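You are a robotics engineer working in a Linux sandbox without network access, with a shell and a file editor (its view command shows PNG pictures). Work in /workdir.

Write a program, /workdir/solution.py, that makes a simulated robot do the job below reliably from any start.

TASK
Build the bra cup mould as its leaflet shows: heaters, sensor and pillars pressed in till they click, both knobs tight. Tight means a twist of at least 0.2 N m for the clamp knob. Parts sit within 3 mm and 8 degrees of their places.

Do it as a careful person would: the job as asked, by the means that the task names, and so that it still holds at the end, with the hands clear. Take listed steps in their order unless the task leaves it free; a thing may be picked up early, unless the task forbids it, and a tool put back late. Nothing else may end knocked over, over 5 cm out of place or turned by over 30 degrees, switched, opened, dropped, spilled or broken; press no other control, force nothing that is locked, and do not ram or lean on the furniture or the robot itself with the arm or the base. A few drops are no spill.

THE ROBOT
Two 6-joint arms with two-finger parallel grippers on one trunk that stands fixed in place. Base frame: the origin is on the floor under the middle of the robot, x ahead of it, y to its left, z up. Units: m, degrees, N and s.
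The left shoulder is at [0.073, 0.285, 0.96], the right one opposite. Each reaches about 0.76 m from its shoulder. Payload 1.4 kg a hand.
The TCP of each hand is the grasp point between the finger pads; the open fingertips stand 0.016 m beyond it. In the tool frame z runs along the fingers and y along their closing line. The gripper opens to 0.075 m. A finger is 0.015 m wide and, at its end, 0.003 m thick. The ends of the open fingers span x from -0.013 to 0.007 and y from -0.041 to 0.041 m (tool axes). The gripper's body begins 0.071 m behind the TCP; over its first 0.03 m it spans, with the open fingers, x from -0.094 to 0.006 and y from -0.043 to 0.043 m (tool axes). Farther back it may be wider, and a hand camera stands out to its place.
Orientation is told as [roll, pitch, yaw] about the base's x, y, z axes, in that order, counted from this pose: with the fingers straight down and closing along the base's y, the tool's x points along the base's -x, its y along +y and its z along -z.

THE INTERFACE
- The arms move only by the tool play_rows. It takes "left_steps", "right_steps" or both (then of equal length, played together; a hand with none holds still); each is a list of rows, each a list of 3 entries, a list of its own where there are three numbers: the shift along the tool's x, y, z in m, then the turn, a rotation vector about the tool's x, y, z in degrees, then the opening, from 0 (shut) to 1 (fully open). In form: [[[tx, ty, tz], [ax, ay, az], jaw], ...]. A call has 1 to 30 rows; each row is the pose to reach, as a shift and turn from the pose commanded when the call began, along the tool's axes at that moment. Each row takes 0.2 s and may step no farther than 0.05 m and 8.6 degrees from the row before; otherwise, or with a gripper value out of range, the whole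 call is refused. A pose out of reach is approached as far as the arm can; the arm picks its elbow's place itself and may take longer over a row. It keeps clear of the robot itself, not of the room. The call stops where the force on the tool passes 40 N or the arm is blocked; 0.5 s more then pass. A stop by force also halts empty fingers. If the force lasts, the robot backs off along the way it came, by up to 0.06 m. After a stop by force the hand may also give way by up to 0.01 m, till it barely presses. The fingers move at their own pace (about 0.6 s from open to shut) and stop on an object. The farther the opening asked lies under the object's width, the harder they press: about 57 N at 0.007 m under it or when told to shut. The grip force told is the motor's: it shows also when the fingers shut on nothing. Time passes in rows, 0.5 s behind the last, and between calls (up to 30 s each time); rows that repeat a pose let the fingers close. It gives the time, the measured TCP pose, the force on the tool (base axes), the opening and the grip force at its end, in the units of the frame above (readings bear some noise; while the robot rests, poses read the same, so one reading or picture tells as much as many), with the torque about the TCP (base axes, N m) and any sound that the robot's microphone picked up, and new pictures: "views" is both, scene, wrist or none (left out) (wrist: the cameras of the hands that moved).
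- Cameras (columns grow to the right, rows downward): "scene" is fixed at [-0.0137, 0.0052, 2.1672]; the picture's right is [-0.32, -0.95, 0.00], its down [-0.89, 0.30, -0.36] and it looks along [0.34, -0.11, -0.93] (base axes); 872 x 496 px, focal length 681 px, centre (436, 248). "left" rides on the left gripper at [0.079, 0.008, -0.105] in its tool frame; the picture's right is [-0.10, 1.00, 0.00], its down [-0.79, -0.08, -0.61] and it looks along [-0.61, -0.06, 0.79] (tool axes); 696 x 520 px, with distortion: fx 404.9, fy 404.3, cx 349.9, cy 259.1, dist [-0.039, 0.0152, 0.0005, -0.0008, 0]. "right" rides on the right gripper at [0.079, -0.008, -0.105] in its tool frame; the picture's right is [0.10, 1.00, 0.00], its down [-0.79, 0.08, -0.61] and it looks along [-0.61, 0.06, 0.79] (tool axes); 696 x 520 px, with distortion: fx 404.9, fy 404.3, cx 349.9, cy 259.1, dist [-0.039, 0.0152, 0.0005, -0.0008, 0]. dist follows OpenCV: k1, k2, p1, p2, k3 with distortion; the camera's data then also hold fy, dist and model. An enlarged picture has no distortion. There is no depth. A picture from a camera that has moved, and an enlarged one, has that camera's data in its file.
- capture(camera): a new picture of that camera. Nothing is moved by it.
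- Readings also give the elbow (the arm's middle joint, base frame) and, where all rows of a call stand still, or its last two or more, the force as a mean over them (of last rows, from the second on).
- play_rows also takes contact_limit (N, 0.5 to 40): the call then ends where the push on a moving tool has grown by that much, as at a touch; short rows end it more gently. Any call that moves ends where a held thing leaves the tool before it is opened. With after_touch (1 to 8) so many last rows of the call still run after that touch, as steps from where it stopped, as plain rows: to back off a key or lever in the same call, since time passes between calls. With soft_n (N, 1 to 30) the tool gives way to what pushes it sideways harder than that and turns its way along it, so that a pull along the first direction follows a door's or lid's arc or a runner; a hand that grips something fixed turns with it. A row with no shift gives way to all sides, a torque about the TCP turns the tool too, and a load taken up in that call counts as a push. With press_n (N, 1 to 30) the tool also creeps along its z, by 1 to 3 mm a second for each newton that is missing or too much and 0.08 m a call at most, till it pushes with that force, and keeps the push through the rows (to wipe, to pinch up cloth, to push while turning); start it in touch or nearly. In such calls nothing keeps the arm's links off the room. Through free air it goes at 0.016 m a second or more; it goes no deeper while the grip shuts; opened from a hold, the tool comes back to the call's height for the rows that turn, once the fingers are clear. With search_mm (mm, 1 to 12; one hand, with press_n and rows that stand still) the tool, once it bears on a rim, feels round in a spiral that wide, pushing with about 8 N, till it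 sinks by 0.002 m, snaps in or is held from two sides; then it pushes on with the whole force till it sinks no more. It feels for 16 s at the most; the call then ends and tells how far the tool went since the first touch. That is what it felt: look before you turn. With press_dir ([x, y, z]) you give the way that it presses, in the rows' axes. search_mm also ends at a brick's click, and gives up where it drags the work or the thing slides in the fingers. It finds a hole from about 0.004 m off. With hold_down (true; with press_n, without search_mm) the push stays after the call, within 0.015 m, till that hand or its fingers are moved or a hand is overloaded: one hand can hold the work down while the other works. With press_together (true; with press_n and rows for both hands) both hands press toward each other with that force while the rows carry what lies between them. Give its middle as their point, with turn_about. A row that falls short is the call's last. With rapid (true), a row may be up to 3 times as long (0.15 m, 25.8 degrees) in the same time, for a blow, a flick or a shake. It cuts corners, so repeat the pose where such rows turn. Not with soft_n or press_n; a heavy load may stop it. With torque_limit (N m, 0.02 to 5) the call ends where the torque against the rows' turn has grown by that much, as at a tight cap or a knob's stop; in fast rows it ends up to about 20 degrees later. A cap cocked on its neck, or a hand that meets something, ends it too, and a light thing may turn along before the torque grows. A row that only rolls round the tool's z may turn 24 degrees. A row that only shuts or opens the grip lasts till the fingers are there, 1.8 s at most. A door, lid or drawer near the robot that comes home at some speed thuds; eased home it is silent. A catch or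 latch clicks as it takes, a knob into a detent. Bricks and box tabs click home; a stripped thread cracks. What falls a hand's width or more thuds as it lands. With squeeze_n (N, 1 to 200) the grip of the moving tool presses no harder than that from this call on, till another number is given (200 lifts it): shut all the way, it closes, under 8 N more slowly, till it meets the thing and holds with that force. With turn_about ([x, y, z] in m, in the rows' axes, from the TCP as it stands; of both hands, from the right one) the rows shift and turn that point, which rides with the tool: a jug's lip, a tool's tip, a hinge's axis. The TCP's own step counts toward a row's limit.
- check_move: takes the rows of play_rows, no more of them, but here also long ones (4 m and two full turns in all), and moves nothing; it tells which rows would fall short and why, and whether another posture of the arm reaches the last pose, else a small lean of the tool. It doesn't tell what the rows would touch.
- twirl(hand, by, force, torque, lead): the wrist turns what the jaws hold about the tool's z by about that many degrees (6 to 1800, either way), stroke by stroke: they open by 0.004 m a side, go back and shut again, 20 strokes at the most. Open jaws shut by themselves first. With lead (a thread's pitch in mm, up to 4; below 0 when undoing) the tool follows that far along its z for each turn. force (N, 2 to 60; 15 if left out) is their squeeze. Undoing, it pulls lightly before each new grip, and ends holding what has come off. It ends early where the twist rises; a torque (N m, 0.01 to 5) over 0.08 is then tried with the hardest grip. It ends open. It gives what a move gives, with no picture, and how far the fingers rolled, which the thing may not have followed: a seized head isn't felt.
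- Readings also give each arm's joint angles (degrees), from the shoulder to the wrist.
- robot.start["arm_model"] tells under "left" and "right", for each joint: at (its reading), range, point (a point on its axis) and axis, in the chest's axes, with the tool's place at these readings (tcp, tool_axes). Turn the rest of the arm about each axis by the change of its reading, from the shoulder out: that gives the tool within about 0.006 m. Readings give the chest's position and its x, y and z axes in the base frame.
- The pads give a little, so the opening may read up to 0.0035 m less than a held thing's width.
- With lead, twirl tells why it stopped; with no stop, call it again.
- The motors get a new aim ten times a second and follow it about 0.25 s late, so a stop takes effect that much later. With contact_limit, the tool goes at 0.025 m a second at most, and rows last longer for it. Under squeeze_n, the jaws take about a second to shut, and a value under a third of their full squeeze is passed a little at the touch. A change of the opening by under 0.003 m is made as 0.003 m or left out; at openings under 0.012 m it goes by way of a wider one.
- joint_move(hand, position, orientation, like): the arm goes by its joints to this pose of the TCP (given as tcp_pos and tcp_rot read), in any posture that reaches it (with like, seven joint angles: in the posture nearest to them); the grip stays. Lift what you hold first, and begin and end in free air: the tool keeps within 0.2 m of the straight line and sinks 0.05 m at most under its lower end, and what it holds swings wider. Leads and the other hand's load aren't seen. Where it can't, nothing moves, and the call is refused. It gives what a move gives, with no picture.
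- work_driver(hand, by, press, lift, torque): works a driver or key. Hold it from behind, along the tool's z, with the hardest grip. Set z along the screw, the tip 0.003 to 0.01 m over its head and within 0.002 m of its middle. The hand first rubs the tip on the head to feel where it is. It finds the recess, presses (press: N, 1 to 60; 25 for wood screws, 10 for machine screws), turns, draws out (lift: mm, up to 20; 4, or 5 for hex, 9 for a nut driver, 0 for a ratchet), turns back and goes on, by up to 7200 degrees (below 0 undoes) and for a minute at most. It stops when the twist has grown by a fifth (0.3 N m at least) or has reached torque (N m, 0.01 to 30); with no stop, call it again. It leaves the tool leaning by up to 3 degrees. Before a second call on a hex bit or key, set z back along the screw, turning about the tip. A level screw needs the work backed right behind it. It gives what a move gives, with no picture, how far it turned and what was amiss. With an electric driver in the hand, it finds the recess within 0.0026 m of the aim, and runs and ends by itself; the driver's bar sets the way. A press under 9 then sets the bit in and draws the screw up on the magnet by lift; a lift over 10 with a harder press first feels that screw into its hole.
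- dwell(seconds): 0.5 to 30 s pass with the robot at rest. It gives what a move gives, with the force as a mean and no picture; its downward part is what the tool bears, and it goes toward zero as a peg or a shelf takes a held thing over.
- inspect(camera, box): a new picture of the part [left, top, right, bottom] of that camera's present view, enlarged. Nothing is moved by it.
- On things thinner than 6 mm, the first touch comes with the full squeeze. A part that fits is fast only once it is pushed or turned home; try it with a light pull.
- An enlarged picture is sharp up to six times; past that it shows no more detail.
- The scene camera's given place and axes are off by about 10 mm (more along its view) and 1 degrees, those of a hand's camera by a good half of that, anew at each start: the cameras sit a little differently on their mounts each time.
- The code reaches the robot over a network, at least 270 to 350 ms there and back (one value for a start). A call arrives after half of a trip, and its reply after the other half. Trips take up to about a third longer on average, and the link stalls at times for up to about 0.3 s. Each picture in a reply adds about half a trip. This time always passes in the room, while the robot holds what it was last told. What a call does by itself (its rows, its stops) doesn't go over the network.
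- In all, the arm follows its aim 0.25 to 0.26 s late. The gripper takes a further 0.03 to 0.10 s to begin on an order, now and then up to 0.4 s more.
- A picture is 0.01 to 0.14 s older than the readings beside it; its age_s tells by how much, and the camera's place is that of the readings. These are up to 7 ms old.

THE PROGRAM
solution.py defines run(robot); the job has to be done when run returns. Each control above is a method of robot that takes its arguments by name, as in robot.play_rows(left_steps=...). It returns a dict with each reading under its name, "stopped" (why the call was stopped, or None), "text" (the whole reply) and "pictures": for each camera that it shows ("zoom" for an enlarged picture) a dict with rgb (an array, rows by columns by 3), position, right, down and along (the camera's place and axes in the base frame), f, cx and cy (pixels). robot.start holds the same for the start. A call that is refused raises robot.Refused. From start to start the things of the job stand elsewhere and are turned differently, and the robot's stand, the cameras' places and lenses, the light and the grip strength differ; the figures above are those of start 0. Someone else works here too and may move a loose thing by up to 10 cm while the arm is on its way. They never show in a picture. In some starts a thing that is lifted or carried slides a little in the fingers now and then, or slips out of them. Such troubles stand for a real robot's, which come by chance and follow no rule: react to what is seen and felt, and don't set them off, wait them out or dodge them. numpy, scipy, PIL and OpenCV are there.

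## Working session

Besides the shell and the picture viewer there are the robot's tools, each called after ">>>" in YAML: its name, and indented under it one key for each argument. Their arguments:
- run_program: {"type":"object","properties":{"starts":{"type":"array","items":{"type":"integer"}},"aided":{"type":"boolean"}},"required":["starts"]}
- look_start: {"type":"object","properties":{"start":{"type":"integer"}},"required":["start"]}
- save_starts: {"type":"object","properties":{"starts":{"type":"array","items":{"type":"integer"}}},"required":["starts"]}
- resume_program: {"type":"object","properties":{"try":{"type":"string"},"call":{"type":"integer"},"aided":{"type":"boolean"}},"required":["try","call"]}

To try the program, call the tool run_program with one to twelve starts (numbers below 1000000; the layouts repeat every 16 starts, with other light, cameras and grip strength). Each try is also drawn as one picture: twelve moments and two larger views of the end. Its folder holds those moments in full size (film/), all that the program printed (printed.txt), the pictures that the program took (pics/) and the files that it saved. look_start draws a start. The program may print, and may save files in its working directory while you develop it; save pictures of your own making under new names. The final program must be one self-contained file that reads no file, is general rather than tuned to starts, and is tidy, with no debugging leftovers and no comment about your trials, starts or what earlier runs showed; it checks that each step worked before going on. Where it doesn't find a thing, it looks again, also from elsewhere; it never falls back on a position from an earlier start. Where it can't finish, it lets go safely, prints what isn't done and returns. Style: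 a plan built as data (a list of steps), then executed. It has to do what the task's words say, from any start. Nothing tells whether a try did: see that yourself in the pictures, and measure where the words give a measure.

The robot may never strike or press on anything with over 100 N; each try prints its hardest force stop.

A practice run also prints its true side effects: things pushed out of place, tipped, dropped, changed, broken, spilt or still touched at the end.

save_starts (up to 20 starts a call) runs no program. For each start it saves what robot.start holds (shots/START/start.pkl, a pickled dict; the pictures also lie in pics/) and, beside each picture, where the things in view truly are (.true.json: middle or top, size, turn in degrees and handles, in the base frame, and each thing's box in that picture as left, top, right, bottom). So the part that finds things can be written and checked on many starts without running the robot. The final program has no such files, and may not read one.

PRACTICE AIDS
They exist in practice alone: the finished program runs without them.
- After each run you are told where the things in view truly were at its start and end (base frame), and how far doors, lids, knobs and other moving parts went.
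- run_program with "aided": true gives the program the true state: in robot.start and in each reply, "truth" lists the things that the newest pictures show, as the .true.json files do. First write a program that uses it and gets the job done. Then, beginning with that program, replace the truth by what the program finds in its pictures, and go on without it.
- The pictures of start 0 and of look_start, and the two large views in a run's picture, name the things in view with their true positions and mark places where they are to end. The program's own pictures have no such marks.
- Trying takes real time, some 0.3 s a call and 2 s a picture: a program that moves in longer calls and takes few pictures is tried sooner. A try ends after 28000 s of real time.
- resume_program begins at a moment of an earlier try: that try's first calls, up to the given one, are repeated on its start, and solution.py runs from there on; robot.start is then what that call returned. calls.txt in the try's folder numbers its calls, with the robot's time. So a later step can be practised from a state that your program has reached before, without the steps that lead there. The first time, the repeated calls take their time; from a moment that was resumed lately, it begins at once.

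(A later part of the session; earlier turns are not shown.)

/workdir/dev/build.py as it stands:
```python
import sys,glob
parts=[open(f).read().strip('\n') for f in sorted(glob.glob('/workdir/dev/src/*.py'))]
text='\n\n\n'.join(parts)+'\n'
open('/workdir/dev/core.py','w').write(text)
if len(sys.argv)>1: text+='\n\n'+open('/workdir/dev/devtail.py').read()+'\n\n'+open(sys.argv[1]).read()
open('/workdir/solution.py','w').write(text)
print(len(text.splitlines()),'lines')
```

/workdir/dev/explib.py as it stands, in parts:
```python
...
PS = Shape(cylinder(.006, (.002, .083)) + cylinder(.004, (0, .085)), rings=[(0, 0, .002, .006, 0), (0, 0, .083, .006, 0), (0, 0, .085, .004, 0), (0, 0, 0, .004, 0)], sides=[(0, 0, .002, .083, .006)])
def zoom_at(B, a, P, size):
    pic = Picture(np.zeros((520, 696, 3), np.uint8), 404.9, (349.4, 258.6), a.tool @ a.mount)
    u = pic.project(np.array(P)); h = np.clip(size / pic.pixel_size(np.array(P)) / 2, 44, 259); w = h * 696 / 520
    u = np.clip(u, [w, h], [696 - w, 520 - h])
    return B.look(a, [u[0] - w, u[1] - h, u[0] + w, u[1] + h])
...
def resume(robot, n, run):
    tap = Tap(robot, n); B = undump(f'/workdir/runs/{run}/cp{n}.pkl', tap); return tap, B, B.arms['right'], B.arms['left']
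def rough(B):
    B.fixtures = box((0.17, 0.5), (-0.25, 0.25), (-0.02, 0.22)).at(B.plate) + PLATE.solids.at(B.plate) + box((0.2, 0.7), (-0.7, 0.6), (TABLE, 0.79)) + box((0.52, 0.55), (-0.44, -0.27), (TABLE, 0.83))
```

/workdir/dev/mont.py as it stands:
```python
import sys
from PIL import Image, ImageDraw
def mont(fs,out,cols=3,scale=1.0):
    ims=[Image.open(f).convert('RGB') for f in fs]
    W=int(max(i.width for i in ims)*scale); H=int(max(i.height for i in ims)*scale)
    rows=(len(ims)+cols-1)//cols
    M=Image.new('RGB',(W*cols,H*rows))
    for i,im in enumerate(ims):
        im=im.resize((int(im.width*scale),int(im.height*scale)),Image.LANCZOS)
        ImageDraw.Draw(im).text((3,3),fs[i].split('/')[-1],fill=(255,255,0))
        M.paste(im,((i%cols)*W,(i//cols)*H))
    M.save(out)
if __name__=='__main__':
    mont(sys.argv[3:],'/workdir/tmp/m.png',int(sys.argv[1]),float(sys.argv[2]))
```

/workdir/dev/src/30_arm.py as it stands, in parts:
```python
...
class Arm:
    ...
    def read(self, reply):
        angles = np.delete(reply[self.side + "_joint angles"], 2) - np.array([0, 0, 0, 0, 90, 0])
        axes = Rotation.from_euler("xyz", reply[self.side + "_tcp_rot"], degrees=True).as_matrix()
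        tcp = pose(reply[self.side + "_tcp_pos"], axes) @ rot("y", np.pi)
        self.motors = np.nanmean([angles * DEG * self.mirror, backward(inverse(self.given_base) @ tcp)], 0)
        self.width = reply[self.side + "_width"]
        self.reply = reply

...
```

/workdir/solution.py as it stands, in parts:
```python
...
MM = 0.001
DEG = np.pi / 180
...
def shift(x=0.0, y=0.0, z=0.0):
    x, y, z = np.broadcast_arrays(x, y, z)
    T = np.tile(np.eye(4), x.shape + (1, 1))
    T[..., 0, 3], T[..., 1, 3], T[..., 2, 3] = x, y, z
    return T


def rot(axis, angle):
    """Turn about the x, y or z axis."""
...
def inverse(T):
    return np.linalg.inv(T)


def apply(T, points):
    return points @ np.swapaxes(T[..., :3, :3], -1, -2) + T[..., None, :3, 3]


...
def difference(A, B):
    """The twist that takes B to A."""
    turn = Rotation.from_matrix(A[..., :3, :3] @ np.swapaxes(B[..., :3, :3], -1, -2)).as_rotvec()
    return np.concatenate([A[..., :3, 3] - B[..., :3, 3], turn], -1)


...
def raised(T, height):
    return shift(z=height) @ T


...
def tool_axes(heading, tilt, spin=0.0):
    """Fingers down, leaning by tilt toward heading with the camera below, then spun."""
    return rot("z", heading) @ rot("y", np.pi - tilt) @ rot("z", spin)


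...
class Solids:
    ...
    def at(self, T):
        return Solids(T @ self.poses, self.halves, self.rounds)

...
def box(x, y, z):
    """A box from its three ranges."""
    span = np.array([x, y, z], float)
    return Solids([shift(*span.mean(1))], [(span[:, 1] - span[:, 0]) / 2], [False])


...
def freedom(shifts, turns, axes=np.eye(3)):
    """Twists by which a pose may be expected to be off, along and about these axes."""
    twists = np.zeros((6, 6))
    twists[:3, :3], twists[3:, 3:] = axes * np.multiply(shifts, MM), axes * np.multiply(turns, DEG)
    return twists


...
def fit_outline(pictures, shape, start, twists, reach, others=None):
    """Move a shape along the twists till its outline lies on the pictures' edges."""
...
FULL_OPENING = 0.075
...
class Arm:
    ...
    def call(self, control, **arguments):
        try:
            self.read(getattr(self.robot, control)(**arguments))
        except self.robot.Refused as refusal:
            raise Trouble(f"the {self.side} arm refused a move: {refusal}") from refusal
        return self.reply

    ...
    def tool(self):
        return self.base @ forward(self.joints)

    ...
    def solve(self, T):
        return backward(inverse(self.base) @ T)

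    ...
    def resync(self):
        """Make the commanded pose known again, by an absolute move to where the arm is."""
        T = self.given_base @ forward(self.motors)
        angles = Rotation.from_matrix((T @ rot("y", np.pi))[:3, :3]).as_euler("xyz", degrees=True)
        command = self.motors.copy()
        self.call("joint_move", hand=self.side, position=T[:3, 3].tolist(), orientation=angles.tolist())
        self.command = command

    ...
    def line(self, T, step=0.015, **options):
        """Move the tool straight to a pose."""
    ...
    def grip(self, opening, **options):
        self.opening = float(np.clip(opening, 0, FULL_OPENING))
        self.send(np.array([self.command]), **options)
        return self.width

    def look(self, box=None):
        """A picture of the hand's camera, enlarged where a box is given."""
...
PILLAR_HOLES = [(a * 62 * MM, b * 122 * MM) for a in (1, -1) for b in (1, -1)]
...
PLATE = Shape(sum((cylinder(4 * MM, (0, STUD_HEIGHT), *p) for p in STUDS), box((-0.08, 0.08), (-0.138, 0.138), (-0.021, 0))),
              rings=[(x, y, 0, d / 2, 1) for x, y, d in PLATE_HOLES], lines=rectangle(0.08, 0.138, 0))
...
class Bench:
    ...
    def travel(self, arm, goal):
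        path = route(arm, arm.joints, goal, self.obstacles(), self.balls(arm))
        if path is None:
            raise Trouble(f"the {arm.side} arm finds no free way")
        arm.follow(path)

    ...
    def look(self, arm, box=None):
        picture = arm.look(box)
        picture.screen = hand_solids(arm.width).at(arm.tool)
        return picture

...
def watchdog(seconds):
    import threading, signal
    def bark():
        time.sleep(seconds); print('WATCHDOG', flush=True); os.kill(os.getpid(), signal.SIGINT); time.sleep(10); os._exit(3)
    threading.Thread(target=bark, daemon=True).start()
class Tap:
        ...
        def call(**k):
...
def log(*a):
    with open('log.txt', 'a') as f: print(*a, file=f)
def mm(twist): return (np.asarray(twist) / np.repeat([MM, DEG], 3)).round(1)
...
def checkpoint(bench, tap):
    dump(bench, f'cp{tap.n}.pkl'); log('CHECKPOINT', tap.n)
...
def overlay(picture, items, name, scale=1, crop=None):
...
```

View /workdir/tmp/m.png

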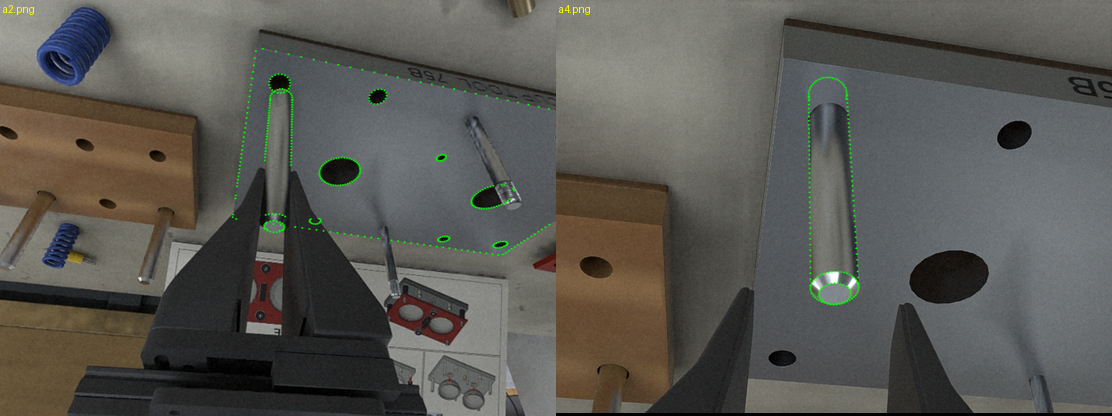

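View /workdir/runs/014_start13/film.png

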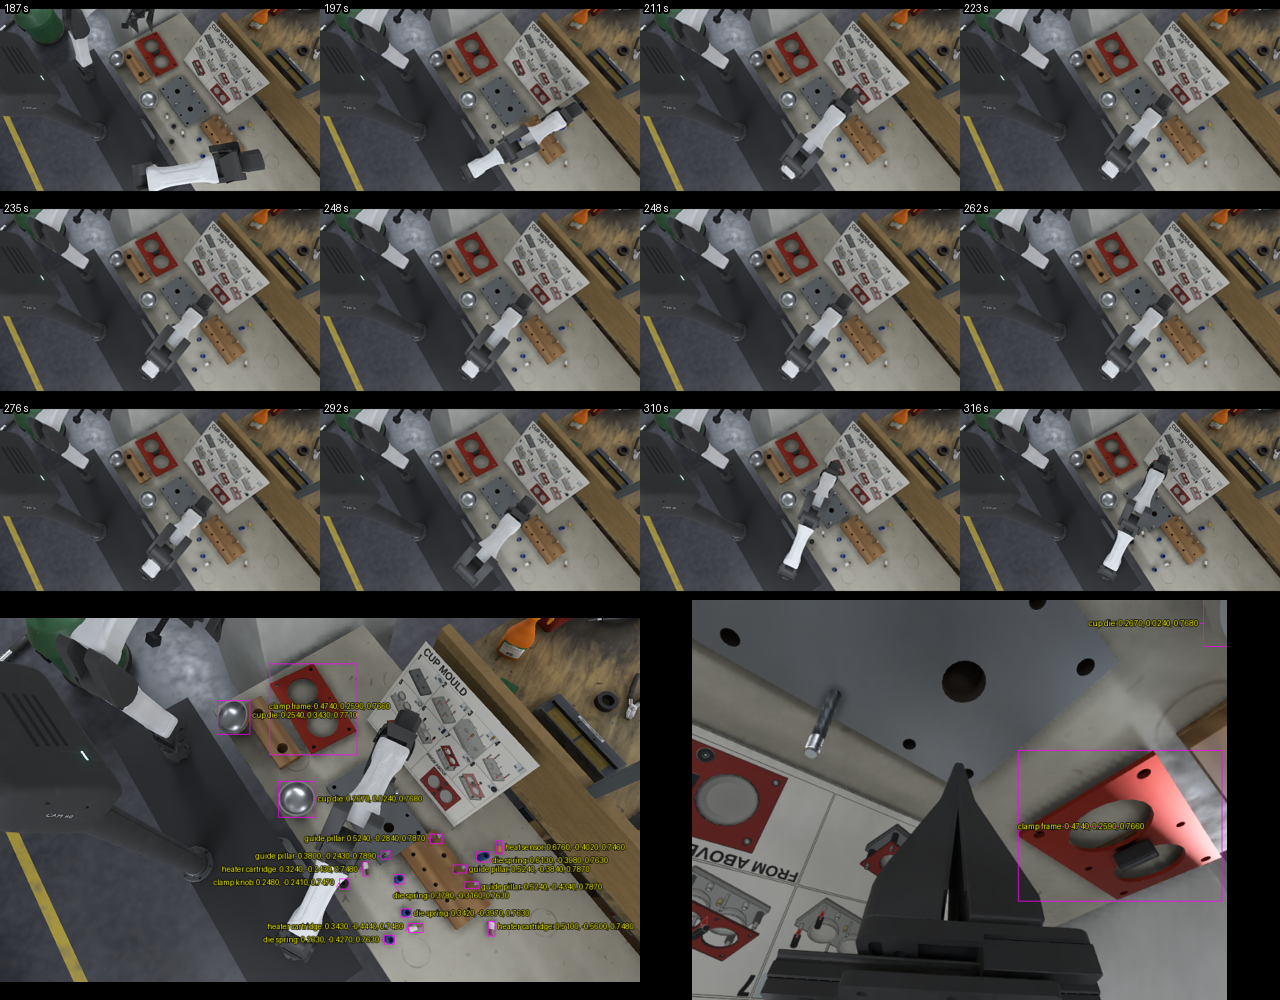

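```bash
cd /workdir && cat >> dev/explib.py <<'EOF'
def raw(a, n=3, d=(0, 0, 0), down=False, **o):
    """n rows to a world shift d, bypassing the command model"""
    Rm = a.tool[:3, :3]
    rows = [[(Rm.T @ np.array(d) * (k + 1) / n).tolist(), [0, 0, 0], a.opening / FULL_OPENING] for k in range(n)]
    if down: o['press_dir'] = (Rm.T @ -Z).tolist()
    a.call('play_rows', **{a.side + '_steps': rows}, **o); a.command = a.motors.copy()
    return brief(a)
def brief(a):
    return ' | '.join(l for l in a.reply['text'].split('\n') if not l.startswith(('left_', 'right_', 'chest', 'time')) or 'force' in l and l.startswith(a.side))
EOF
cat > dev/exp5.py <<'EOF'
def run(robot):
    watchdog(900)
    tap, B, R, L = resume(robot, 70, '011_start13'); rough(B); R.grip(0.03)
    for n, (py, hole, off) in enumerate(((-0.3295, 3, (3, 0)), (-0.2795, 1, (0, -3)))):
        R.grip(0.03)
        P = shift(0.5366, py, 0.7445); G = shift(z=0.070) @ tool_axes(0, (12, 18)[n] * DEG) @ shift(-0.001, 0, -0.003)
        T = P @ G; B.travel(R, R.solve(T @ shift(z=-0.06))); R.line(T @ shift(z=-0.045))
        pic = zoom_at(B, R, apply(P, np.array([[0, 0, .06]]))[0], 0.1); f = fit_outline([pic], PS, P, freedom([2, 2, .5], [1, 1, 1]), 2 * MM, box((0, 1), (-1, 1), (.7, .762))); log('pillar', mm(difference(f.pose, P)), f.support)
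        T = f.pose @ G
        for d in (20, 8, 0): R.line(T @ shift(z=-d * MM))
        H = inverse(R.tool) @ f.pose; R.grip(0, squeeze_n=200); log('width', R.width, H[:3, 3] * 1000)
        R.line(raised(R.tool, 0.03), step=0.005, learn=False); R.line(raised(R.tool, 0.09))
        spin = (0.1, 0.35)[n]
        goal = B.plate @ shift(*PILLAR_HOLES[hole]); G = inverse(H)
        T = goal @ rot('z', spin) @ G; B.travel(R, R.solve(raised(T, 0.08))); R.line(raised(T, 0.015))
        pic = B.look(R); pf = fit_outline([pic], PLATE, B.plate, freedom([2, 2, 1], [.3, .3, .5]), 3 * MM, PS.solids.at(R.tool @ H)); log('plate', mm(difference(pf.pose, B.plate)), pf.support)
        z = zoom_at(B, R, apply(R.tool @ H, np.array([[0, 0, .04]]))[0], 0.11); hf = fit_outline([z], PS, R.tool @ H, freedom([1.5, 1.5, 1.5], [2, 2, 2], R.tool[:3, :3]), 2 * MM); log('held', mm(difference(hf.pose, R.tool @ H)), hf.support)
        H = inverse(R.tool) @ hf.pose; G = inverse(H); goal = pf.pose @ shift(*PILLAR_HOLES[hole]) @ rot('z', spin)
        rel = lambda: mm(difference(R.tool @ H, goal))
        T = shift(off[0] * MM, off[1] * MM) @ goal @ G
        R.line(raised(T, 0.006)); R.line(raised(T, 0.002)); log('before', rel())
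        log('search', raw(R, 10, down=True, press_n=(15, 30)[n], search_mm=6), rel()); log(R.reply['text'] if n == 0 else '')
        log('press', raw(R, 10, down=True, press_n=22), rel())
        log('press', raw(R, 10, down=True, press_n=30), rel())
        log('rest', raw(R, 3), rel())
        R.opening = 0.03; raw(R, 3); log(raw(R, 5, -0.05 * R.tool[:3, 2])); R.resync()
        z = zoom_at(B, R, apply(goal, np.array([[0, 0, .04]]))[0], 0.11); f = fit_outline([z], PS, raised(goal, -0.015), freedom([1, 1, 4], [1, 1, 1]), 4 * MM, PLATE.solids.at(pf.pose)); log('seated', mm(difference(f.pose, goal)), f.support); overlay(z, [(PS, f.pose)], f'a{n}.png')
        R.line(raised(R.tool, 0.05))
    checkpoint(B, tap)
EOF
cat > dev/x.sh <<'EOF'
#!/bin/bash
cd /workdir && cat dev/explib.py dev/exp$1.py > tmp/e.py && python3 dev/build.py tmp/e.py && python3 -m py_compile solution.py && echo built
EOF
chmod +x dev/x.sh; dev/x.sh 5
```

```text
903 lines
built
```

>>> resume_program:
  try: "011_start13"
  call: 70
  aided: true

```text
start 13: the program ran to its end; ended at 303 s after 51 calls; force stops 1, the hardest at 40 N; side effects: none; picture: runs/015_start13/film.png
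truly, at the start (base frame, m): die spring middle [0.342, -0.397, 0.763], turned -179.0 degrees; die spring middle [0.613, -0.398, 0.763], turned 108.0 degrees; die spring middle [0.263, -0.427, 0.763], turned -54.0 degrees; die spring middle [0.378, -0.316, 0.763], turned 125.0 degrees; cup die middle [0.254, 0.343, 0.771], turned 87.0 degrees; cup die middle [0.267, 0.024, 0.768], turned -114.0 degrees; clamp frame middle [0.474, 0.259, 0.766], turned -94.0 degrees; guide pillar middle [0.524, -0.282, 0.787], turned -90.0 degrees; guide pillar middle [0.524, -0.332, 0.787], turned -90.0 degrees; guide pillar middle [0.524, -0.382, 0.787], turned -90.0 degrees; guide pillar middle [0.525, -0.432, 0.787], turned -90.0 degrees; heater cartridge middle [0.343, -0.444, 0.748], turned -104.0 degrees; heater cartridge middle [0.309, -0.107, 0.748], turned -39.0 degrees; heater cartridge middle [0.51, -0.56, 0.748], turned 134.0 degrees; heater cartridge middle [0.324, -0.243, 0.748], turned 158.0 degrees; heat sensor middle [0.676, -0.402, 0.746], turned -30.0 degrees
truly, at the end (base frame, m): die spring middle [0.342, -0.397, 0.763], turned -179.0 degrees; die spring middle [0.613, -0.398, 0.763], turned 108.0 degrees; die spring middle [0.263, -0.427, 0.763], turned -54.0 degrees; die spring middle [0.378, -0.316, 0.763], turned 125.0 degrees; cup die middle [0.254, 0.343, 0.771], turned 87.0 degrees; cup die middle [0.267, 0.024, 0.768], turned -114.0 degrees; clamp frame middle [0.474, 0.259, 0.766], turned -94.0 degrees; guide pillar middle [0.495, -0.199, 0.768], turned -71.0 degrees; guide pillar middle [0.415, -0.203, 0.768], turned -84.0 degrees; guide pillar middle [0.524, -0.382, 0.787], turned -90.0 degrees; guide pillar middle [0.525, -0.432, 0.787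], turned -90.0 degrees; heater cartridge middle [0.343, -0.444, 0.748], turned -104.0 degrees; heater cartridge middle [0.309, -0.107, 0.748], turned -39.0 degrees; heater cartridge middle [0.51, -0.56, 0.748], turned 134.0 degrees; heater cartridge middle [0.324, -0.243, 0.748], turned 158.0 degrees; heat sensor middle [0.676, -0.402, 0.746], turned -30.0 degrees
```

```bash
cd /workdir && grep -v "^   #" runs/015_start13/log.txt | cut -c1-420; grep "{" runs/015_start13/log.txt | grep play | cut -c1-300
```

```text
pillar [ 0.9 -0.4 -0.3 -0.2  0.2  0. ] 0.8466666666666667
width 0.0109 [15.54  1.44 69.57]
plate [ 1.5 -0.6 -0.1 -0.  -0.1 -0. ] 0.9265734265734266
held [-1.1 -1.4 -1.   0.1  0.2 -0. ] 0.8920863309352518
before [ 2.3 -0.1  1.  -0.2 -0.1  0.1]
search right_wrist_force: [-2.5, -2.5, 6.4] | right_mean force: [-1.15, -0.33, 8.21] | right_grasp_force: 53.3 | right joints allow a turn about the tool's z of: [100.0, -140.0] | the right tool went since the first touch: [-0.0026, 0.0019, 0.0] [ 2.8  3.  -2.4 -1.3 -2.4  0.2]
time: 235.2
left_tcp_pos: [0.2744, 0.4006, 1.0828]
left_tcp_rot: [-2.3, -13.3, 26.1]
left_wrist_force: [0.3, 0.3, 0.7]
left_mean force: [0.62, 0.3, 0.55]
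left_torque: [0.01, -0.05, 0.0]
left_width: 0.075
left_grasp_force: 0.0
left_joint angles: [-26.7, -5.5, 0.0, 84.9, 87.3, 87.6, -0.6]
left_elbow: [0.055, 0.2979, 1.2229]
right_tcp_pos: [0.3813, -0.1937, 0.8375]
right_tcp_rot: [-0.6, -19.0, 5.3]
right_wrist_force: [-2.5, -2.5, 6.4]
right_mean force: [-1.15, -0.33, 8.21]
right_torque: [-0.07, 0.02, 0.09]
right_width: 0.0109
right_grasp_force: 53.3
right_joint angles: [19.1, 15.4, 0.0, 120.7, 25.5, 95.0, 13.1]
right_elbow: [0.145, -0.27, 1.2151]
right joints allow a turn about the tool's z of: [100.0, -140.0]
the right tool went since the first touch: [-0.0026, 0.0019, 0.0]
chest position: [-0.0002, -0.0001, 0.9601]
chest axes: [[1.0, 0.0, 0.0001], [0.0, 1.0, 0.0], [-0.0001, 0.0, 1.0]]
press right_wrist_force: [-4.2, -2.0, 20.4] | right_mean force: [-3.53, -2.94, 18.8] | right_grasp_force: 53.1 | right joints allow a turn about the tool's z of: [100.0, -140.0] [ 3.1  3.1 -4.3 -1.6 -2.4  0.2]
press right_wrist_force: [6.2, -3.4, 5.3] | right_mean force: [-1.4, -2.99, 20.51] | right_grasp_force: 53.1 | right joints allow a turn about the tool's z of: [100.0, -140.0] [ 54.4   8.4 -32.3  -1.6 -10.2  -0.1]
rest right_wrist_force: [5.3, -2.3, 7.9] | right_mean force: [4.83, -2.24, 7.92] | right_grasp_force: 52.9 | right joints allow a turn about the tool's z of: [100.0, -140.0] [ 54.4   8.1 -32.5  -1.6 -10.3  -0.1]
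right_wrist_force: [1.7, 0.4, 0.0] | right_grasp_force: 0.0 | right joints allow a turn about the tool's z of: [100.0, -140.0]
seated [  0.   -0.7 -13.9   0.9  -0.1   0. ] 0.35344827586206895
pillar [ 0.4 -0.  -0.7  0.  -0.3  0. ] 0.8223684210526315
width 0.0109 [22.23  0.72 70.54]
plate [ 1.3 -0.5 -0.   0.   0.1 -0. ] 0.989247311827957
held [-0.2 -0.5 -0.9 -0.1  0.4  0. ] 0.6934306569343066
before [ 1.5 -5.3  1.6  0.  -0.2  0.1]
search right_wrist_force: [-3.5, -2.2, 6.6] | right_mean force: [-2.0, -0.08, 8.12] | right_grasp_force: 52.3 | right joints allow a turn about the tool's z of: [130.0, -110.0] | the right tool went since the first touch: [-0.0024, 0.0015, 0.0] [ 1.5 -1.9 -2.6 -0.9 -2.7 -0.1]

press right_wrist_force: [-5.6, -1.9, 19.6] | right_mean force: [-4.43, -1.35, 15.77] | right_grasp_force: 52.9 | right joints allow a turn about the tool's z of: [130.0, -110.0] [10.5  1.3 -6.  -0.7 -4.2 -0.3]
press right_wrist_force: [0.1, 0.9, -0.5] | right_mean force: [-2.41, -0.71, 15.79] | right_grasp_force: 52.9 | right joints allow a turn about the tool's z of: [130.0, -110.0] | stops so far: 1, the hardest at 40 N | stopped in row 9 (right hand): the force on the tool passed its limit at 40 N (the readings are from after the stop); the commanded pose is now the measured one [ 29.   10.4 -57.5   0.5  -6.5   0.2]
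rest right_wrist_force: [0.3, 0.0, 0.6] | right_mean force: [-0.11, -0.06, -0.7] | right_grasp_force: 52.9 | right joints allow a turn about the tool's z of: [130.0, -110.0] | stops so far: 1, the hardest at 40 N [ 28.9  10.4 -57.6   0.5  -6.5   0.1]
right_wrist_force: [2.5, 0.8, -0.6] | right_grasp_force: 0.0 | right joints allow a turn about the tool's z of: [130.0, -110.0] | stops so far: 1, the hardest at 40 N
seated [  0.6  -1.2 -17.1   0.1   0.1  -0. ] 0.33088235294117646
CHECKPOINT 121
   #88 t235.2 play_rows r n10 p[0.3813, -0.1937, 0.8375] F[-2.5, -2.5, 6.4] w0.0109 g53.3  {'the right tool went since the first touch': [-0.0026, 0.0019, 0.0]}
   #113 t288.9 play_rows r n10 p[0.5017, -0.2021, 0.8426] F[-3.5, -2.2, 6.6] w0.0109 g52.3  {'the right tool went since the first touch': [-0.0024, 0.0015, 0.0]}
   #115 t294.3 play_rows r n10 p[0.5234, -0.191, 0.7892] F[0.1, 0.9, -0.5] w0.0109 g52.9 stopped in row 9 (right hand): the force on the tool passed its limit at 40 N (the readings are from after the stop); the commanded pose is now the measured one {'stops so far': '1, the hardest at 40 N', 'stoppe
   #116 t295.7 play_rows r n3 p[0.5233, -0.1909, 0.789] F[0.3, 0.0, 0.6] w0.0109 g52.9  {'stops so far': '1, the hardest at 40 N'}
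   #117 t297.4 play_rows r n3 p[0.5233, -0.1911, 0.7889] F[-0.4, 0.0, -0.7] w0.0298 g0.0  {'stops so far': '1, the hardest at 40 N'}
   #118 t299.2 play_rows r n5 p[0.4988, -0.1974, 0.8258] F[2.5, 0.8, -0.6] w0.0298 g0.0  {'stops so far': '1, the hardest at 40 N'}
   #121 t302.5 play_rows r n4 p[0.5013, -0.1981, 0.8788] F[0.2, -0.1, -0.8] w0.0298 g0.2  {'stops so far': '1, the hardest at 40 N'}
```

```bash
cd /workdir && grep "^   #13[0-9]" runs/014_start13/log.txt | cut -c1-150; cat > dev/exp6.py <<'EOF'
def run(robot):
    watchdog(400)
    tap, B, R, L = resume(robot, 70, '011_start13'); rough(B); R.read(robot.start); R.command = R.motors.copy(); R.opening = 0
    T0 = R.tool; rel = lambda: mm(difference(R.tool, T0))
    log(raw(R, 5, squeeze_n=200), rel())
    for F in (10, 15, 20, 25, 30, 30):
        log('press', F, raw(R, 12, down=True, press_n=F), rel())
    R.opening = 0.03; raw(R, 3); raw(R, 5, -0.05 * R.tool[:3, 2])
    R.look()
EOF
dev/x.sh 6
```

```text
   #130 t274.2 play_rows r n3 p[0.3784, -0.2008, 0.8368] F[0.0, 0.5, -1.0] w0.011 g26.3  
   #131 t275.7 play_rows r n3 p[0.3773, -0.2012, 0.8328] F[0.5, 0.5, 0.7] w0.011 g26.1  
   #132 t277.1 play_rows r n3 p[0.3739, -0.202, 0.8289] F[1.4, 0.2, 5.4] w0.011 g25.9  
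   #133 t278.6 play_rows r n3 p[0.3735, -0.2029, 0.8276] F[2.0, 2.1, 11.1] w0.011 g25.8  
   #134 t280.0 play_rows r n3 p[0.373, -0.2042, 0.8242] F[0.9, 0.3, 12.9] w0.011 g25.8  
   #135 t282.0 play_rows r n3 p[0.3721, -0.2041, 0.8217] F[0.9, 0.7, 18.2] w0.011 g26.4  
   #136 t283.5 play_rows r n3 p[0.3699, -0.2042, 0.8174] F[0.1, 2.4, 21.0] w0.011 g26.8  
   #137 t285.2 play_rows r n4 p[0.3747, -0.2035, 0.8227] F[-1.0, 1.7, -1.3] w0.011 g26.8  
   #138 t286.5 play_rows r n1 p[0.3747, -0.2031, 0.8228] F[0.9, -0.2, -0.4] w0.0301 g0.1  
   #139 t288.1 play_rows r n4 p[0.3615, -0.2071, 0.8736] F[0.8, 1.0, -1.0] w0.0301 g0.1  
883 lines
built
```

>>> resume_program:
  try: "014_start13"
  call: 131
  aided: true

```text
start 13: the program ran to its end; ended at 302 s after 10 calls; force stops 0; side effects: none; picture: runs/016_start13/film.png
truly, at the start (base frame, m): die spring middle [0.342, -0.397, 0.763], turned -179.0 degrees; die spring middle [0.613, -0.398, 0.763], turned 108.0 degrees; die spring middle [0.263, -0.427, 0.763], turned -54.0 degrees; die spring middle [0.378, -0.316, 0.763], turned 125.0 degrees; cup die middle [0.254, 0.343, 0.771], turned 87.0 degrees; cup die middle [0.267, 0.024, 0.768], turned -114.0 degrees; clamp frame middle [0.474, 0.259, 0.766], turned -94.0 degrees; guide pillar middle [0.524, -0.282, 0.787], turned -90.0 degrees; guide pillar middle [0.524, -0.332, 0.787], turned -90.0 degrees; guide pillar middle [0.524, -0.382, 0.787], turned -90.0 degrees; guide pillar middle [0.525, -0.432, 0.787], turned -90.0 degrees; heater cartridge middle [0.343, -0.444, 0.748], turned -104.0 degrees; heater cartridge middle [0.309, -0.107, 0.748], turned -39.0 degrees; heater cartridge middle [0.51, -0.56, 0.748], turned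 134.0 degrees; heater cartridge middle [0.324, -0.243, 0.748], turned 158.0 degrees; heat sensor middle [0.676, -0.402, 0.746], turned -30.0 degrees
truly, at the end (base frame, m): die spring middle [0.342, -0.397, 0.763], turned -179.0 degrees; die spring middle [0.613, -0.398, 0.763], turned 108.0 degrees; die spring middle [0.263, -0.427, 0.763], turned -54.0 degrees; die spring middle [0.378, -0.316, 0.763], turned 125.0 degrees; cup die middle [0.254, 0.343, 0.771], turned 87.0 degrees; cup die middle [0.267, 0.024, 0.768], turned -114.0 degrees; clamp frame middle [0.474, 0.259, 0.766], turned -94.0 degrees; guide pillar middle [0.524, -0.282, 0.787], turned -90.0 degrees; guide pillar middle [0.378, -0.207, 0.788], turned -88.0 degrees; guide pillar middle [0.524, -0.382, 0.787], turned -90.0 degrees; guide pillar middle [0.525, -0.432, 0.787], turned -90.0 degrees; heater cartridge middle [0.343, -0.444, 0.748], turned -104.0 degrees; heater cartridge middle [0.309, -0.107, 0.748], turned -39.0 degrees; heater cartridge middle [0.51, -0.56, 0.748], turned 134.0 degrees; heater cartridge middle [0.324, -0.243, 0.748], turned 158.0 degrees; heat sensor middle [0.676, -0.402, 0.746], turned -30.0 degrees
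```

```bash
cd /workdir && grep -v "^   #" runs/016_start13/log.txt | sed 's/right joints allow[^]]*]//' | cut -c1-320
```

```text
right_wrist_force: [1.5, 0.7, 0.0] | right_mean force: [1.72, 1.17, 0.75] | right_grasp_force: 48.3 |  [-0.1 -0.2 -0.3  0.1  0.  -0.1]
press 10 right_wrist_force: [-0.5, 0.2, 10.4] | right_mean force: [-0.03, 0.09, 8.03] | right_grasp_force: 47.1 |  [-1.2 -0.3 -7.4  0.1  0.4 -0.1]
press 15 right_wrist_force: [-2.2, 0.6, 14.7] | right_mean force: [-0.79, 0.93, 13.39] | right_grasp_force: 48.4 |  | heard: snap [  1.9   0.7 -12.7   0.3  -0.2  -0.2]
press 20 right_wrist_force: [-2.4, 0.2, 20.0] | right_mean force: [-2.6, 0.51, 19.28] | right_grasp_force: 48.0 |  [  1.7   0.6 -13.4   0.3  -0.2  -0.2]
press 25 right_wrist_force: [-4.2, -1.1, 24.4] | right_mean force: [-4.17, -0.09, 24.1] | right_grasp_force: 47.7 |  [  2.    0.9 -14.    0.3  -0.2  -0.1]
press 30 right_wrist_force: [-5.5, 0.1, 29.7] | right_mean force: [-5.39, -0.31, 28.37] | right_grasp_force: 47.4 |  [  1.3   0.8 -17.7   0.1   0.2  -0.2]
press 30 right_wrist_force: [-6.3, 0.2, 30.5] | right_mean force: [-6.22, -0.14, 29.65] | right_grasp_force: 48.3 |  [  1.2   0.7 -18.1   0.1   0.2  -0.1]
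```

```bash
cd /workdir && grep "heard" runs/016_start13/log.txt | grep "#" | cut -c1-200
cat tmp/ortho.py | head -40; python3 dev/mont.py 2 0.85 tmp/o0.png tmp/o1.png tmp/o2.png tmp/o3.png tmp/o4.png tmp/o5.png tmp/o6.png tmp/o7.png
```

```text
   #73 t284.0 play_rows r n12 p[0.3787, -0.2004, 0.8203] F[-2.2, 0.6, 14.7] w0.011 g48.4  {'heard': 'snap'}
import sys; sys.path.insert(0,'/workdir/dev')
from vis0 import *
import glob
res=0.0016
xs=np.arange(0.9,0.15,-res); ys=np.arange(0.62,-0.76,-res)
X,Y=np.meshgrid(xs,ys,indexing='ij'); P=np.c_[X.ravel(),Y.ravel(),np.full(X.size,0.75)]
for s in range(16):
    d=glob.glob(f'runs/0[01][09]_start{s}')[0]
    out=np.zeros(X.shape+(3,),np.uint8)
    for f in sorted(glob.glob(d+'/pics/0[01][1-9]_scene.png'))+sorted(glob.glob(d+'/pics/*zoom.png')):
        c=load(f); v=(P-c['position'])@Rof(c); u=(v[:,:2]/v[:,2:]*c['f']+[c['cx'],c['cy']]-0.5).astype(np.float32).reshape(X.shape+(2,))
        im=cv2.remap(cv2.GaussianBlur(c['rgb'],(0,0),0.6),u[...,0],u[...,1],cv2.INTER_LINEAR); m=(u[...,0]>0)&(u[...,0]<871)&(u[...,1]>0)&(u[...,1]<495)
        out[m]=im[m]
    px=lambda x,y:(int((0.62-y)/res),int((0.9-x)/res))
    for y in (-.3,.3):
        for r,col in ((.485,(0,255,0)),(.61,(255,255,0)),(.69,(255,0,0))): cv2.circle(out,px(.06,y),int(r/res),col,1)
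    cv2.putText(out,str(s),(5,25),0,0.9,(255,255,255),2)
    Image.fromarray(out).save(f'tmp/o{s}.png')
```

View /workdir/tmp/m.png

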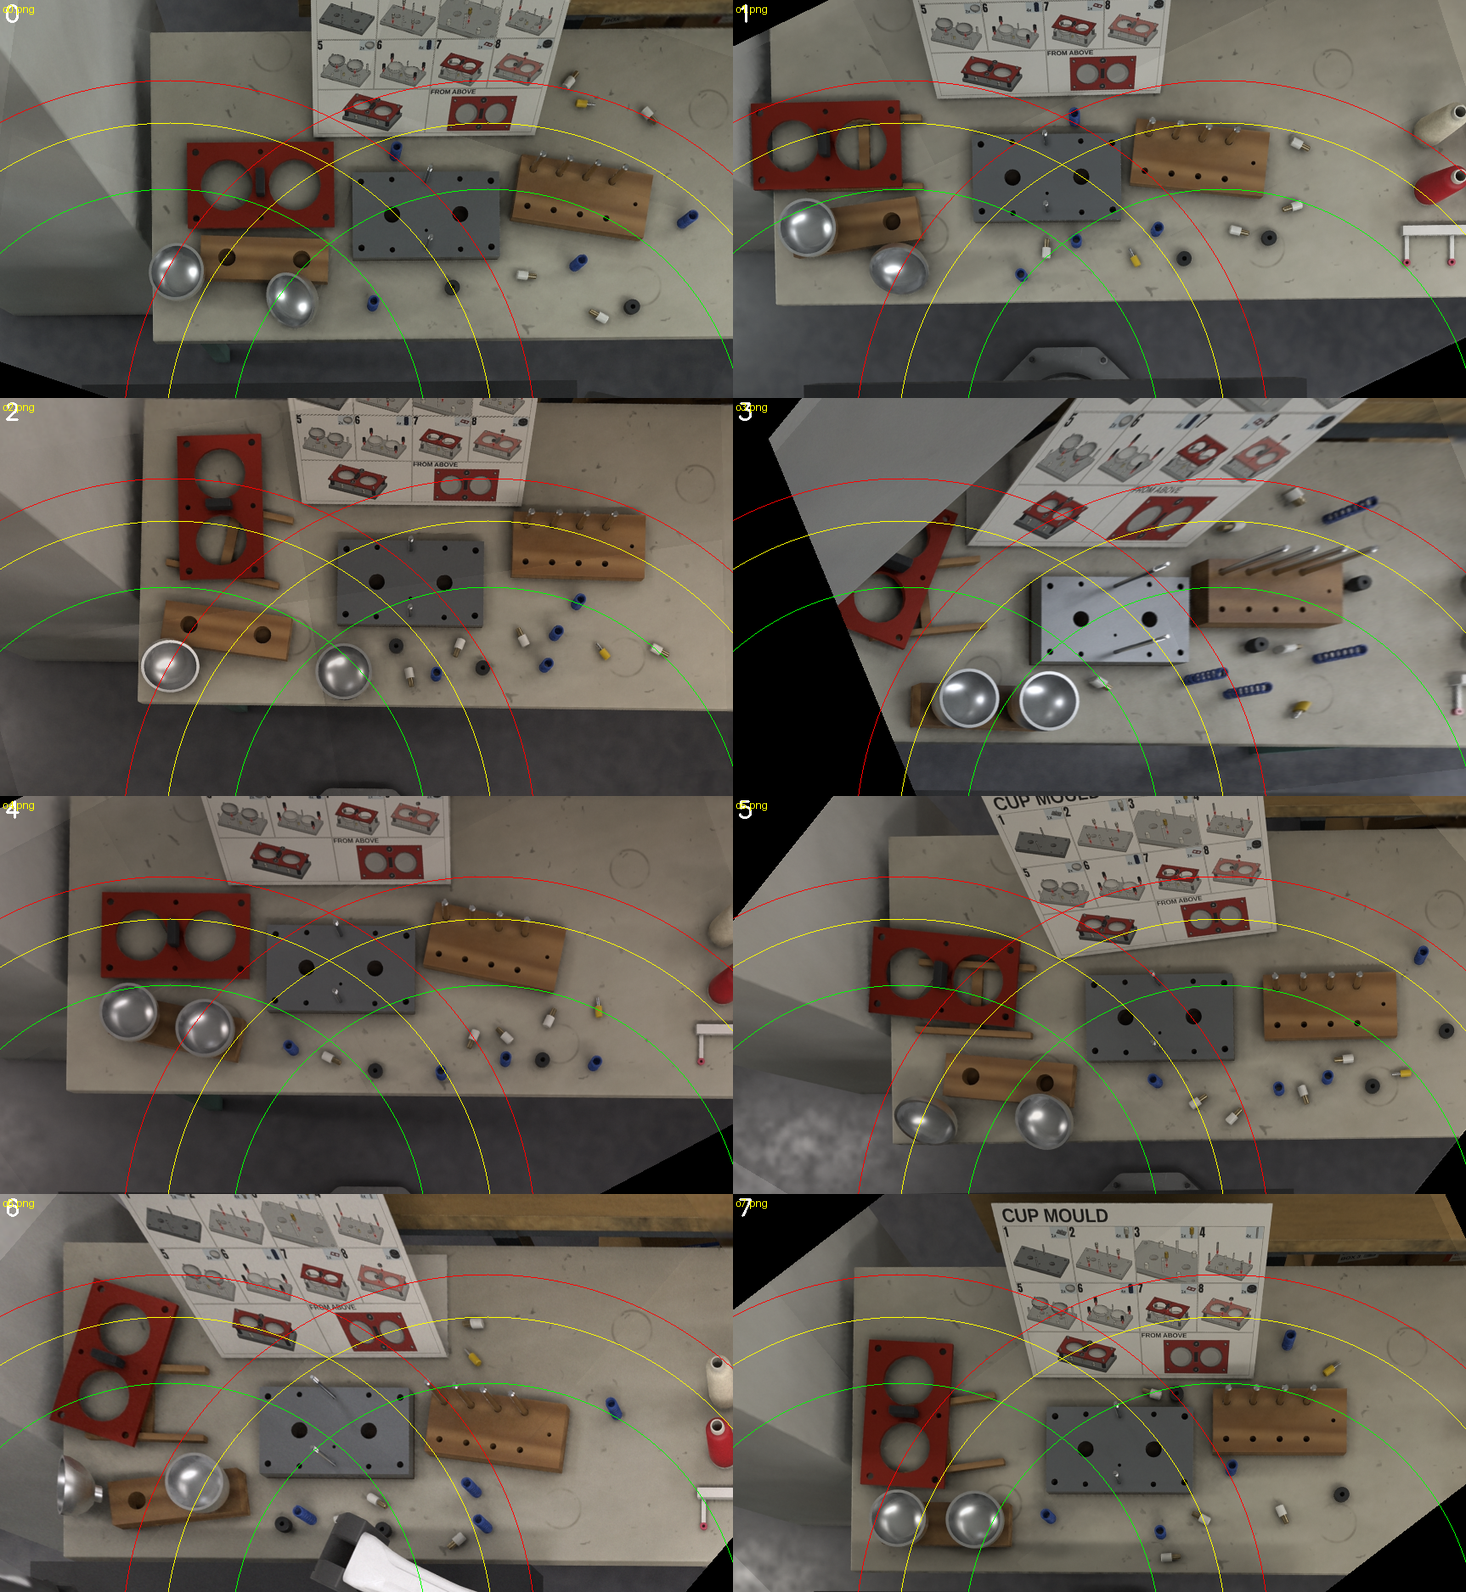

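```bash
cd /workdir && python3 -c "
import sys; sys.path.insert(0,'dev')
from mont import mont
mont([f'tmp/o{i}.png' for i in range(8,16)],'tmp/m2.png',2,0.85)"
```

```text
(no output)
```

View /workdir/tmp/m2.png

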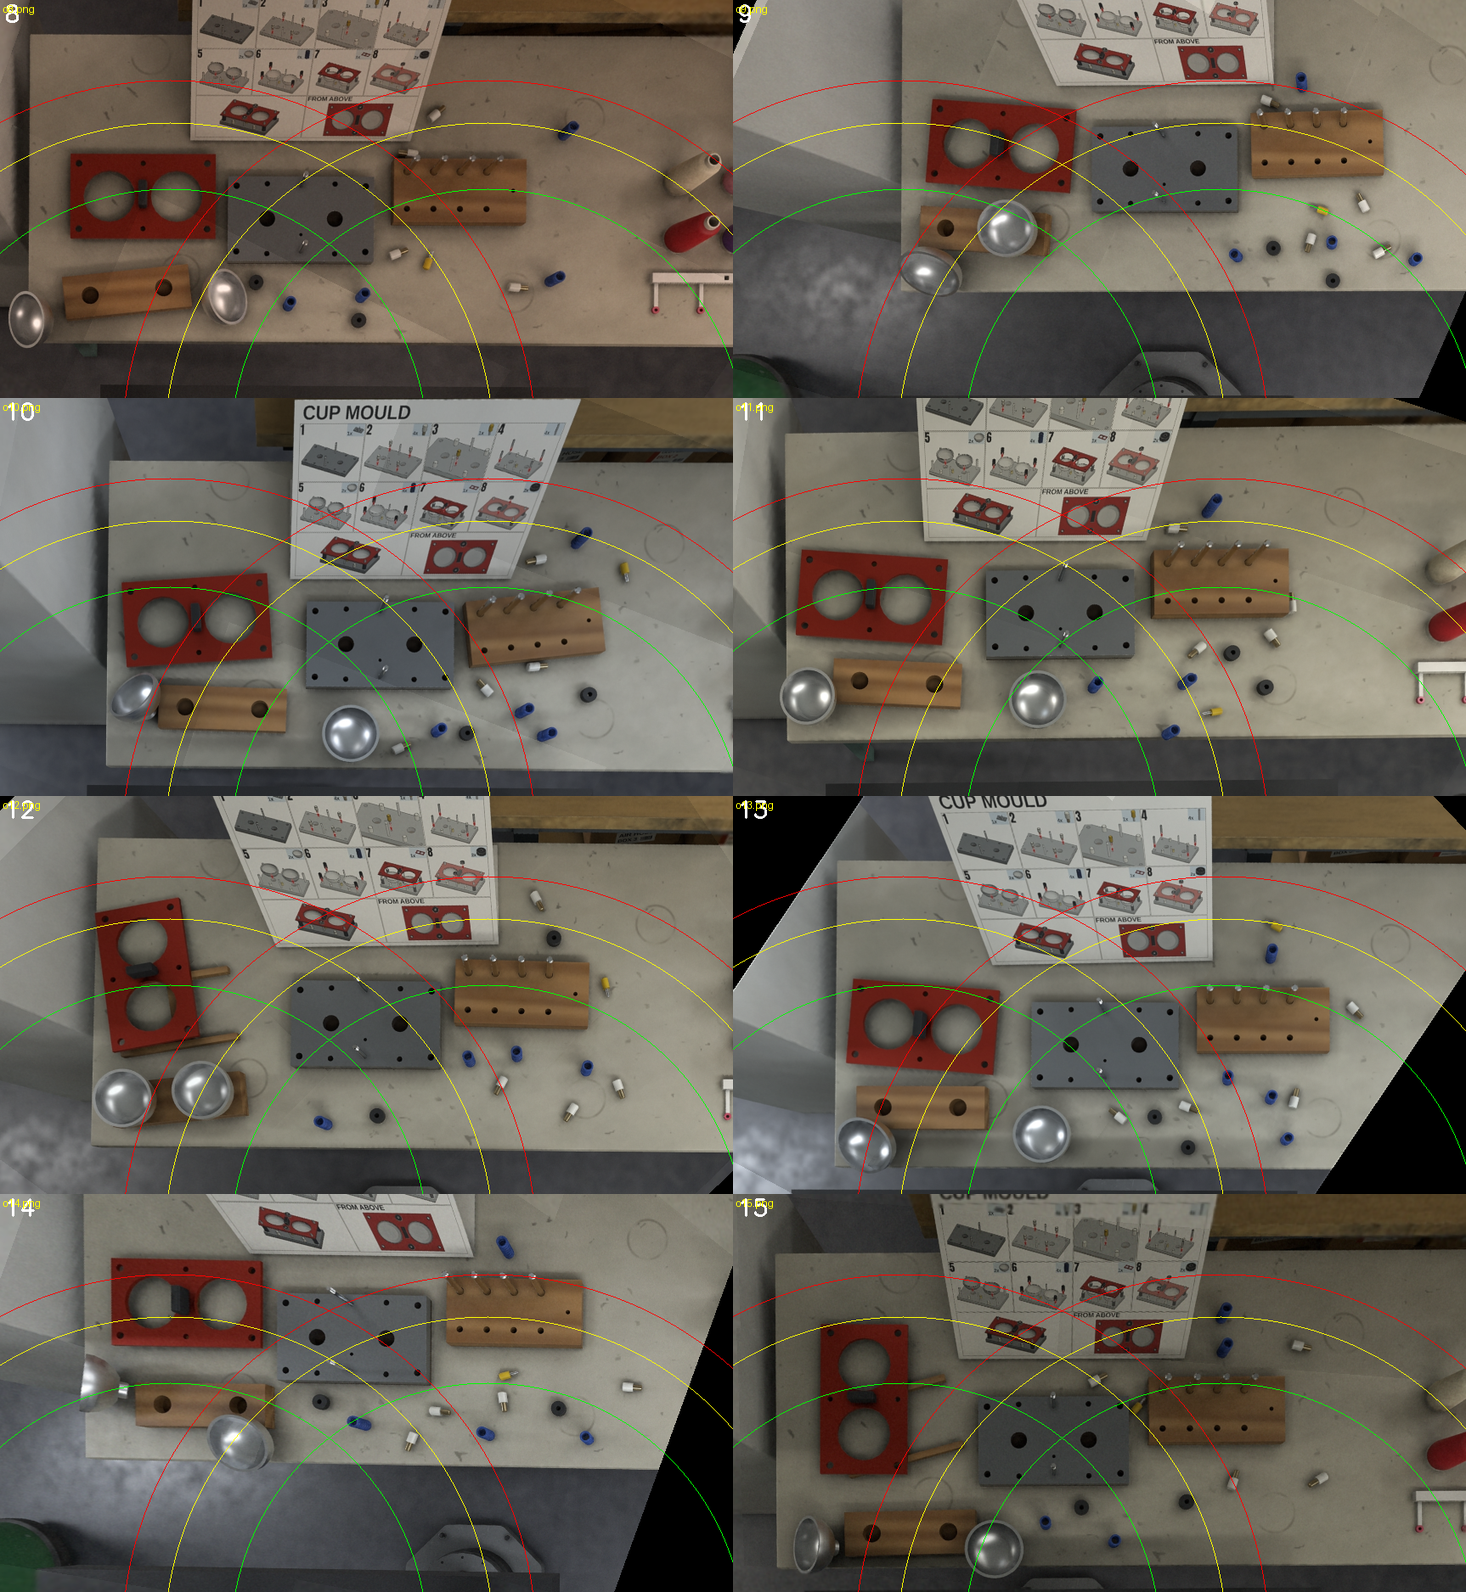

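```bash
cd /workdir && cat dev/exp1.py; cat runs/011_start13/printed.txt | head -30; cat dev/dry.py; sed -n 1,200p dev/lab.py | grep -n "class Fake" -A45 | head -70
```

```text
def run(robot):
    watchdog(900)
    tap = Tap(robot); B = Bench(tap); R, L = B.arms['right'], B.arms['left']
    for a in (R, L): a.resync()
    for a in (L, R): B.rest(a)
    B.find_plate(R); print('plate', B.plate[:3, 3] * 1000, np.arctan2(B.plate[1, 0], B.plate[0, 0]) / DEG)
    B.fixtures += box((0.17, 0.5), (-0.25, 0.25), (-0.02, 0.22)).at(B.plate)
    for a in (R, L):
        B.calibrate(a, 10, [0.36, 0.33, 0.3, 0.28, 0.26])
        print(a.side, mm(a.errors[:6]), a.errors[6:12] / DEG, mm(a.errors[12:]))
        B.rest(a)
    checkpoint(B, tap); print('checkpoint', tap.n)
plate [454.72 -80.35 761.  ] -0.6852182968146272
right 0 [-13.13  10.39   9.64   1.83   0.19  -0.53]
right 1 [-0.43 -1.57 -3.03 -0.01 -0.28 -0.15]
right 2 [-1.07  2.38  0.51 -0.28 -0.11  0.29]
right 3 [0.58 0.53 0.69 0.08 0.06 0.03]
right 4 [ 0.83  1.11 -0.62  0.11 -0.19 -0.02]
right 5 [-0.94  0.6   0.35 -0.01 -0.14  0.24]
right 6 [ 0.49  0.16  0.01  0.03 -0.24  0.01]
right 7 [-0.01 -1.1  -0.44 -0.12  0.01 -0.13]
right 8 [ 0.04  0.47  0.11  0.04 -0.15  0.21]
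right [31.9  5.7 -8.8  0.  -1.2 -0.1] [-0.48  0.22 -0.36  5.3  -0.54 -0.42] [ 0.2  2.7 -2.1  0.5 -0.  -0.1]
left 0 [-21.36  -5.15  -1.08  -1.43   5.47   0.67]
left 1 [-4.02 10.64 -4.36  2.09  1.23  0.33]
left 2 [-0.5   5.6   0.95  0.3   0.04 -0.06]
left 3 [ 0.22  0.2  -0.1   0.26 -0.14  0.04]
left 4 [-1.72 -1.21 -2.45 -0.02 -0.07 -0.22]
left 5 [-0.8  -2.02  1.42 -0.   -0.13 -0.18]
left 6 [ 0.18  0.59 -0.02  0.06 -0.02  0.02]
left 7 [-0.85 -0.87  0.64 -0.14  0.09 -0.05]
left 8 [-0.9  -0.02 -0.57  0.11  0.09 -0.17]
left 9 [ 1.75 -1.27  0.72 -0.03 -0.03 -0.07]
left [ 1.8  5.2 -0.7  0.1 -0.7 -0.2] [-0.81 -0.2  -0.09 -4.09 -2.25 -0.04] [ 4.6  1.4 -2.4 -0.2  0.1 -0. ]
checkpoint 70
"""dry run of solution.py on a kinematic fake robot with blank pictures"""
import sys,os,pickle; sys.path[:0]=['/workdir','/workdir/dev']
import lab,solution
class F(lab.Fake):
    def capture(s,camera): return {'pictures':{camera:s.start['pictures'][camera]}}
os.chdir('/workdir/tmp'); f=F(int(sys.argv[1])); solution.run(f); print('dry ok, calls',f.n)
87:class Fake:
88-    """kinematic stand-in for dry runs"""
89-    class Refused(Exception): pass
90-    def __init__(s,n):
91-        s.start=pickle.load(open(f'/workdir/shots/{n%16}/start.pkl','rb')); s.st=dict(s.start); s.n=0
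92-    def _set(s,h,p,R):
93-        q=ik(h,p,R); assert ok(q),('out of reach',h,p)
94-        s.st[h+'_tcp_pos']=list(p); s.st[h+'_tcp_rot']=euler(R); s.st[h+'_joint angles']=list(np.insert(np.degrees(q),2,0))
95-    def play_rows(s,left_steps=None,right_steps=None,**k):
96-        s.n+=1
97-        for h,rows in (('left',left_steps),('right',right_steps)):
98-            if not rows: continue
99-            assert len(rows)<=30
100-            p,R=pose(s.st,h); a=(np.zeros(3),Ro.identity())
101-            for d,w,j in rows:
102-                b=(np.array(d),Ro.from_rotvec(w,degrees=True))
103-                assert np.linalg.norm(a[0]-b[0])<=0.05 and np.degrees((a[1].inv()*b[1]).magnitude())<=8.6; a=b
104-                s._set(h,p+R@b[0],R@b[1].as_matrix())
105-        return dict(s.st)
106-    def joint_move(s,hand,position,orientation,**k):
107-        s._set(hand,np.array(position),Ro.from_euler('xyz',orientation,degrees=True).as_matrix()@R0); return dict(s.st)
108-    def __getattr__(s,name): return lambda **k: dict(s.st)
```

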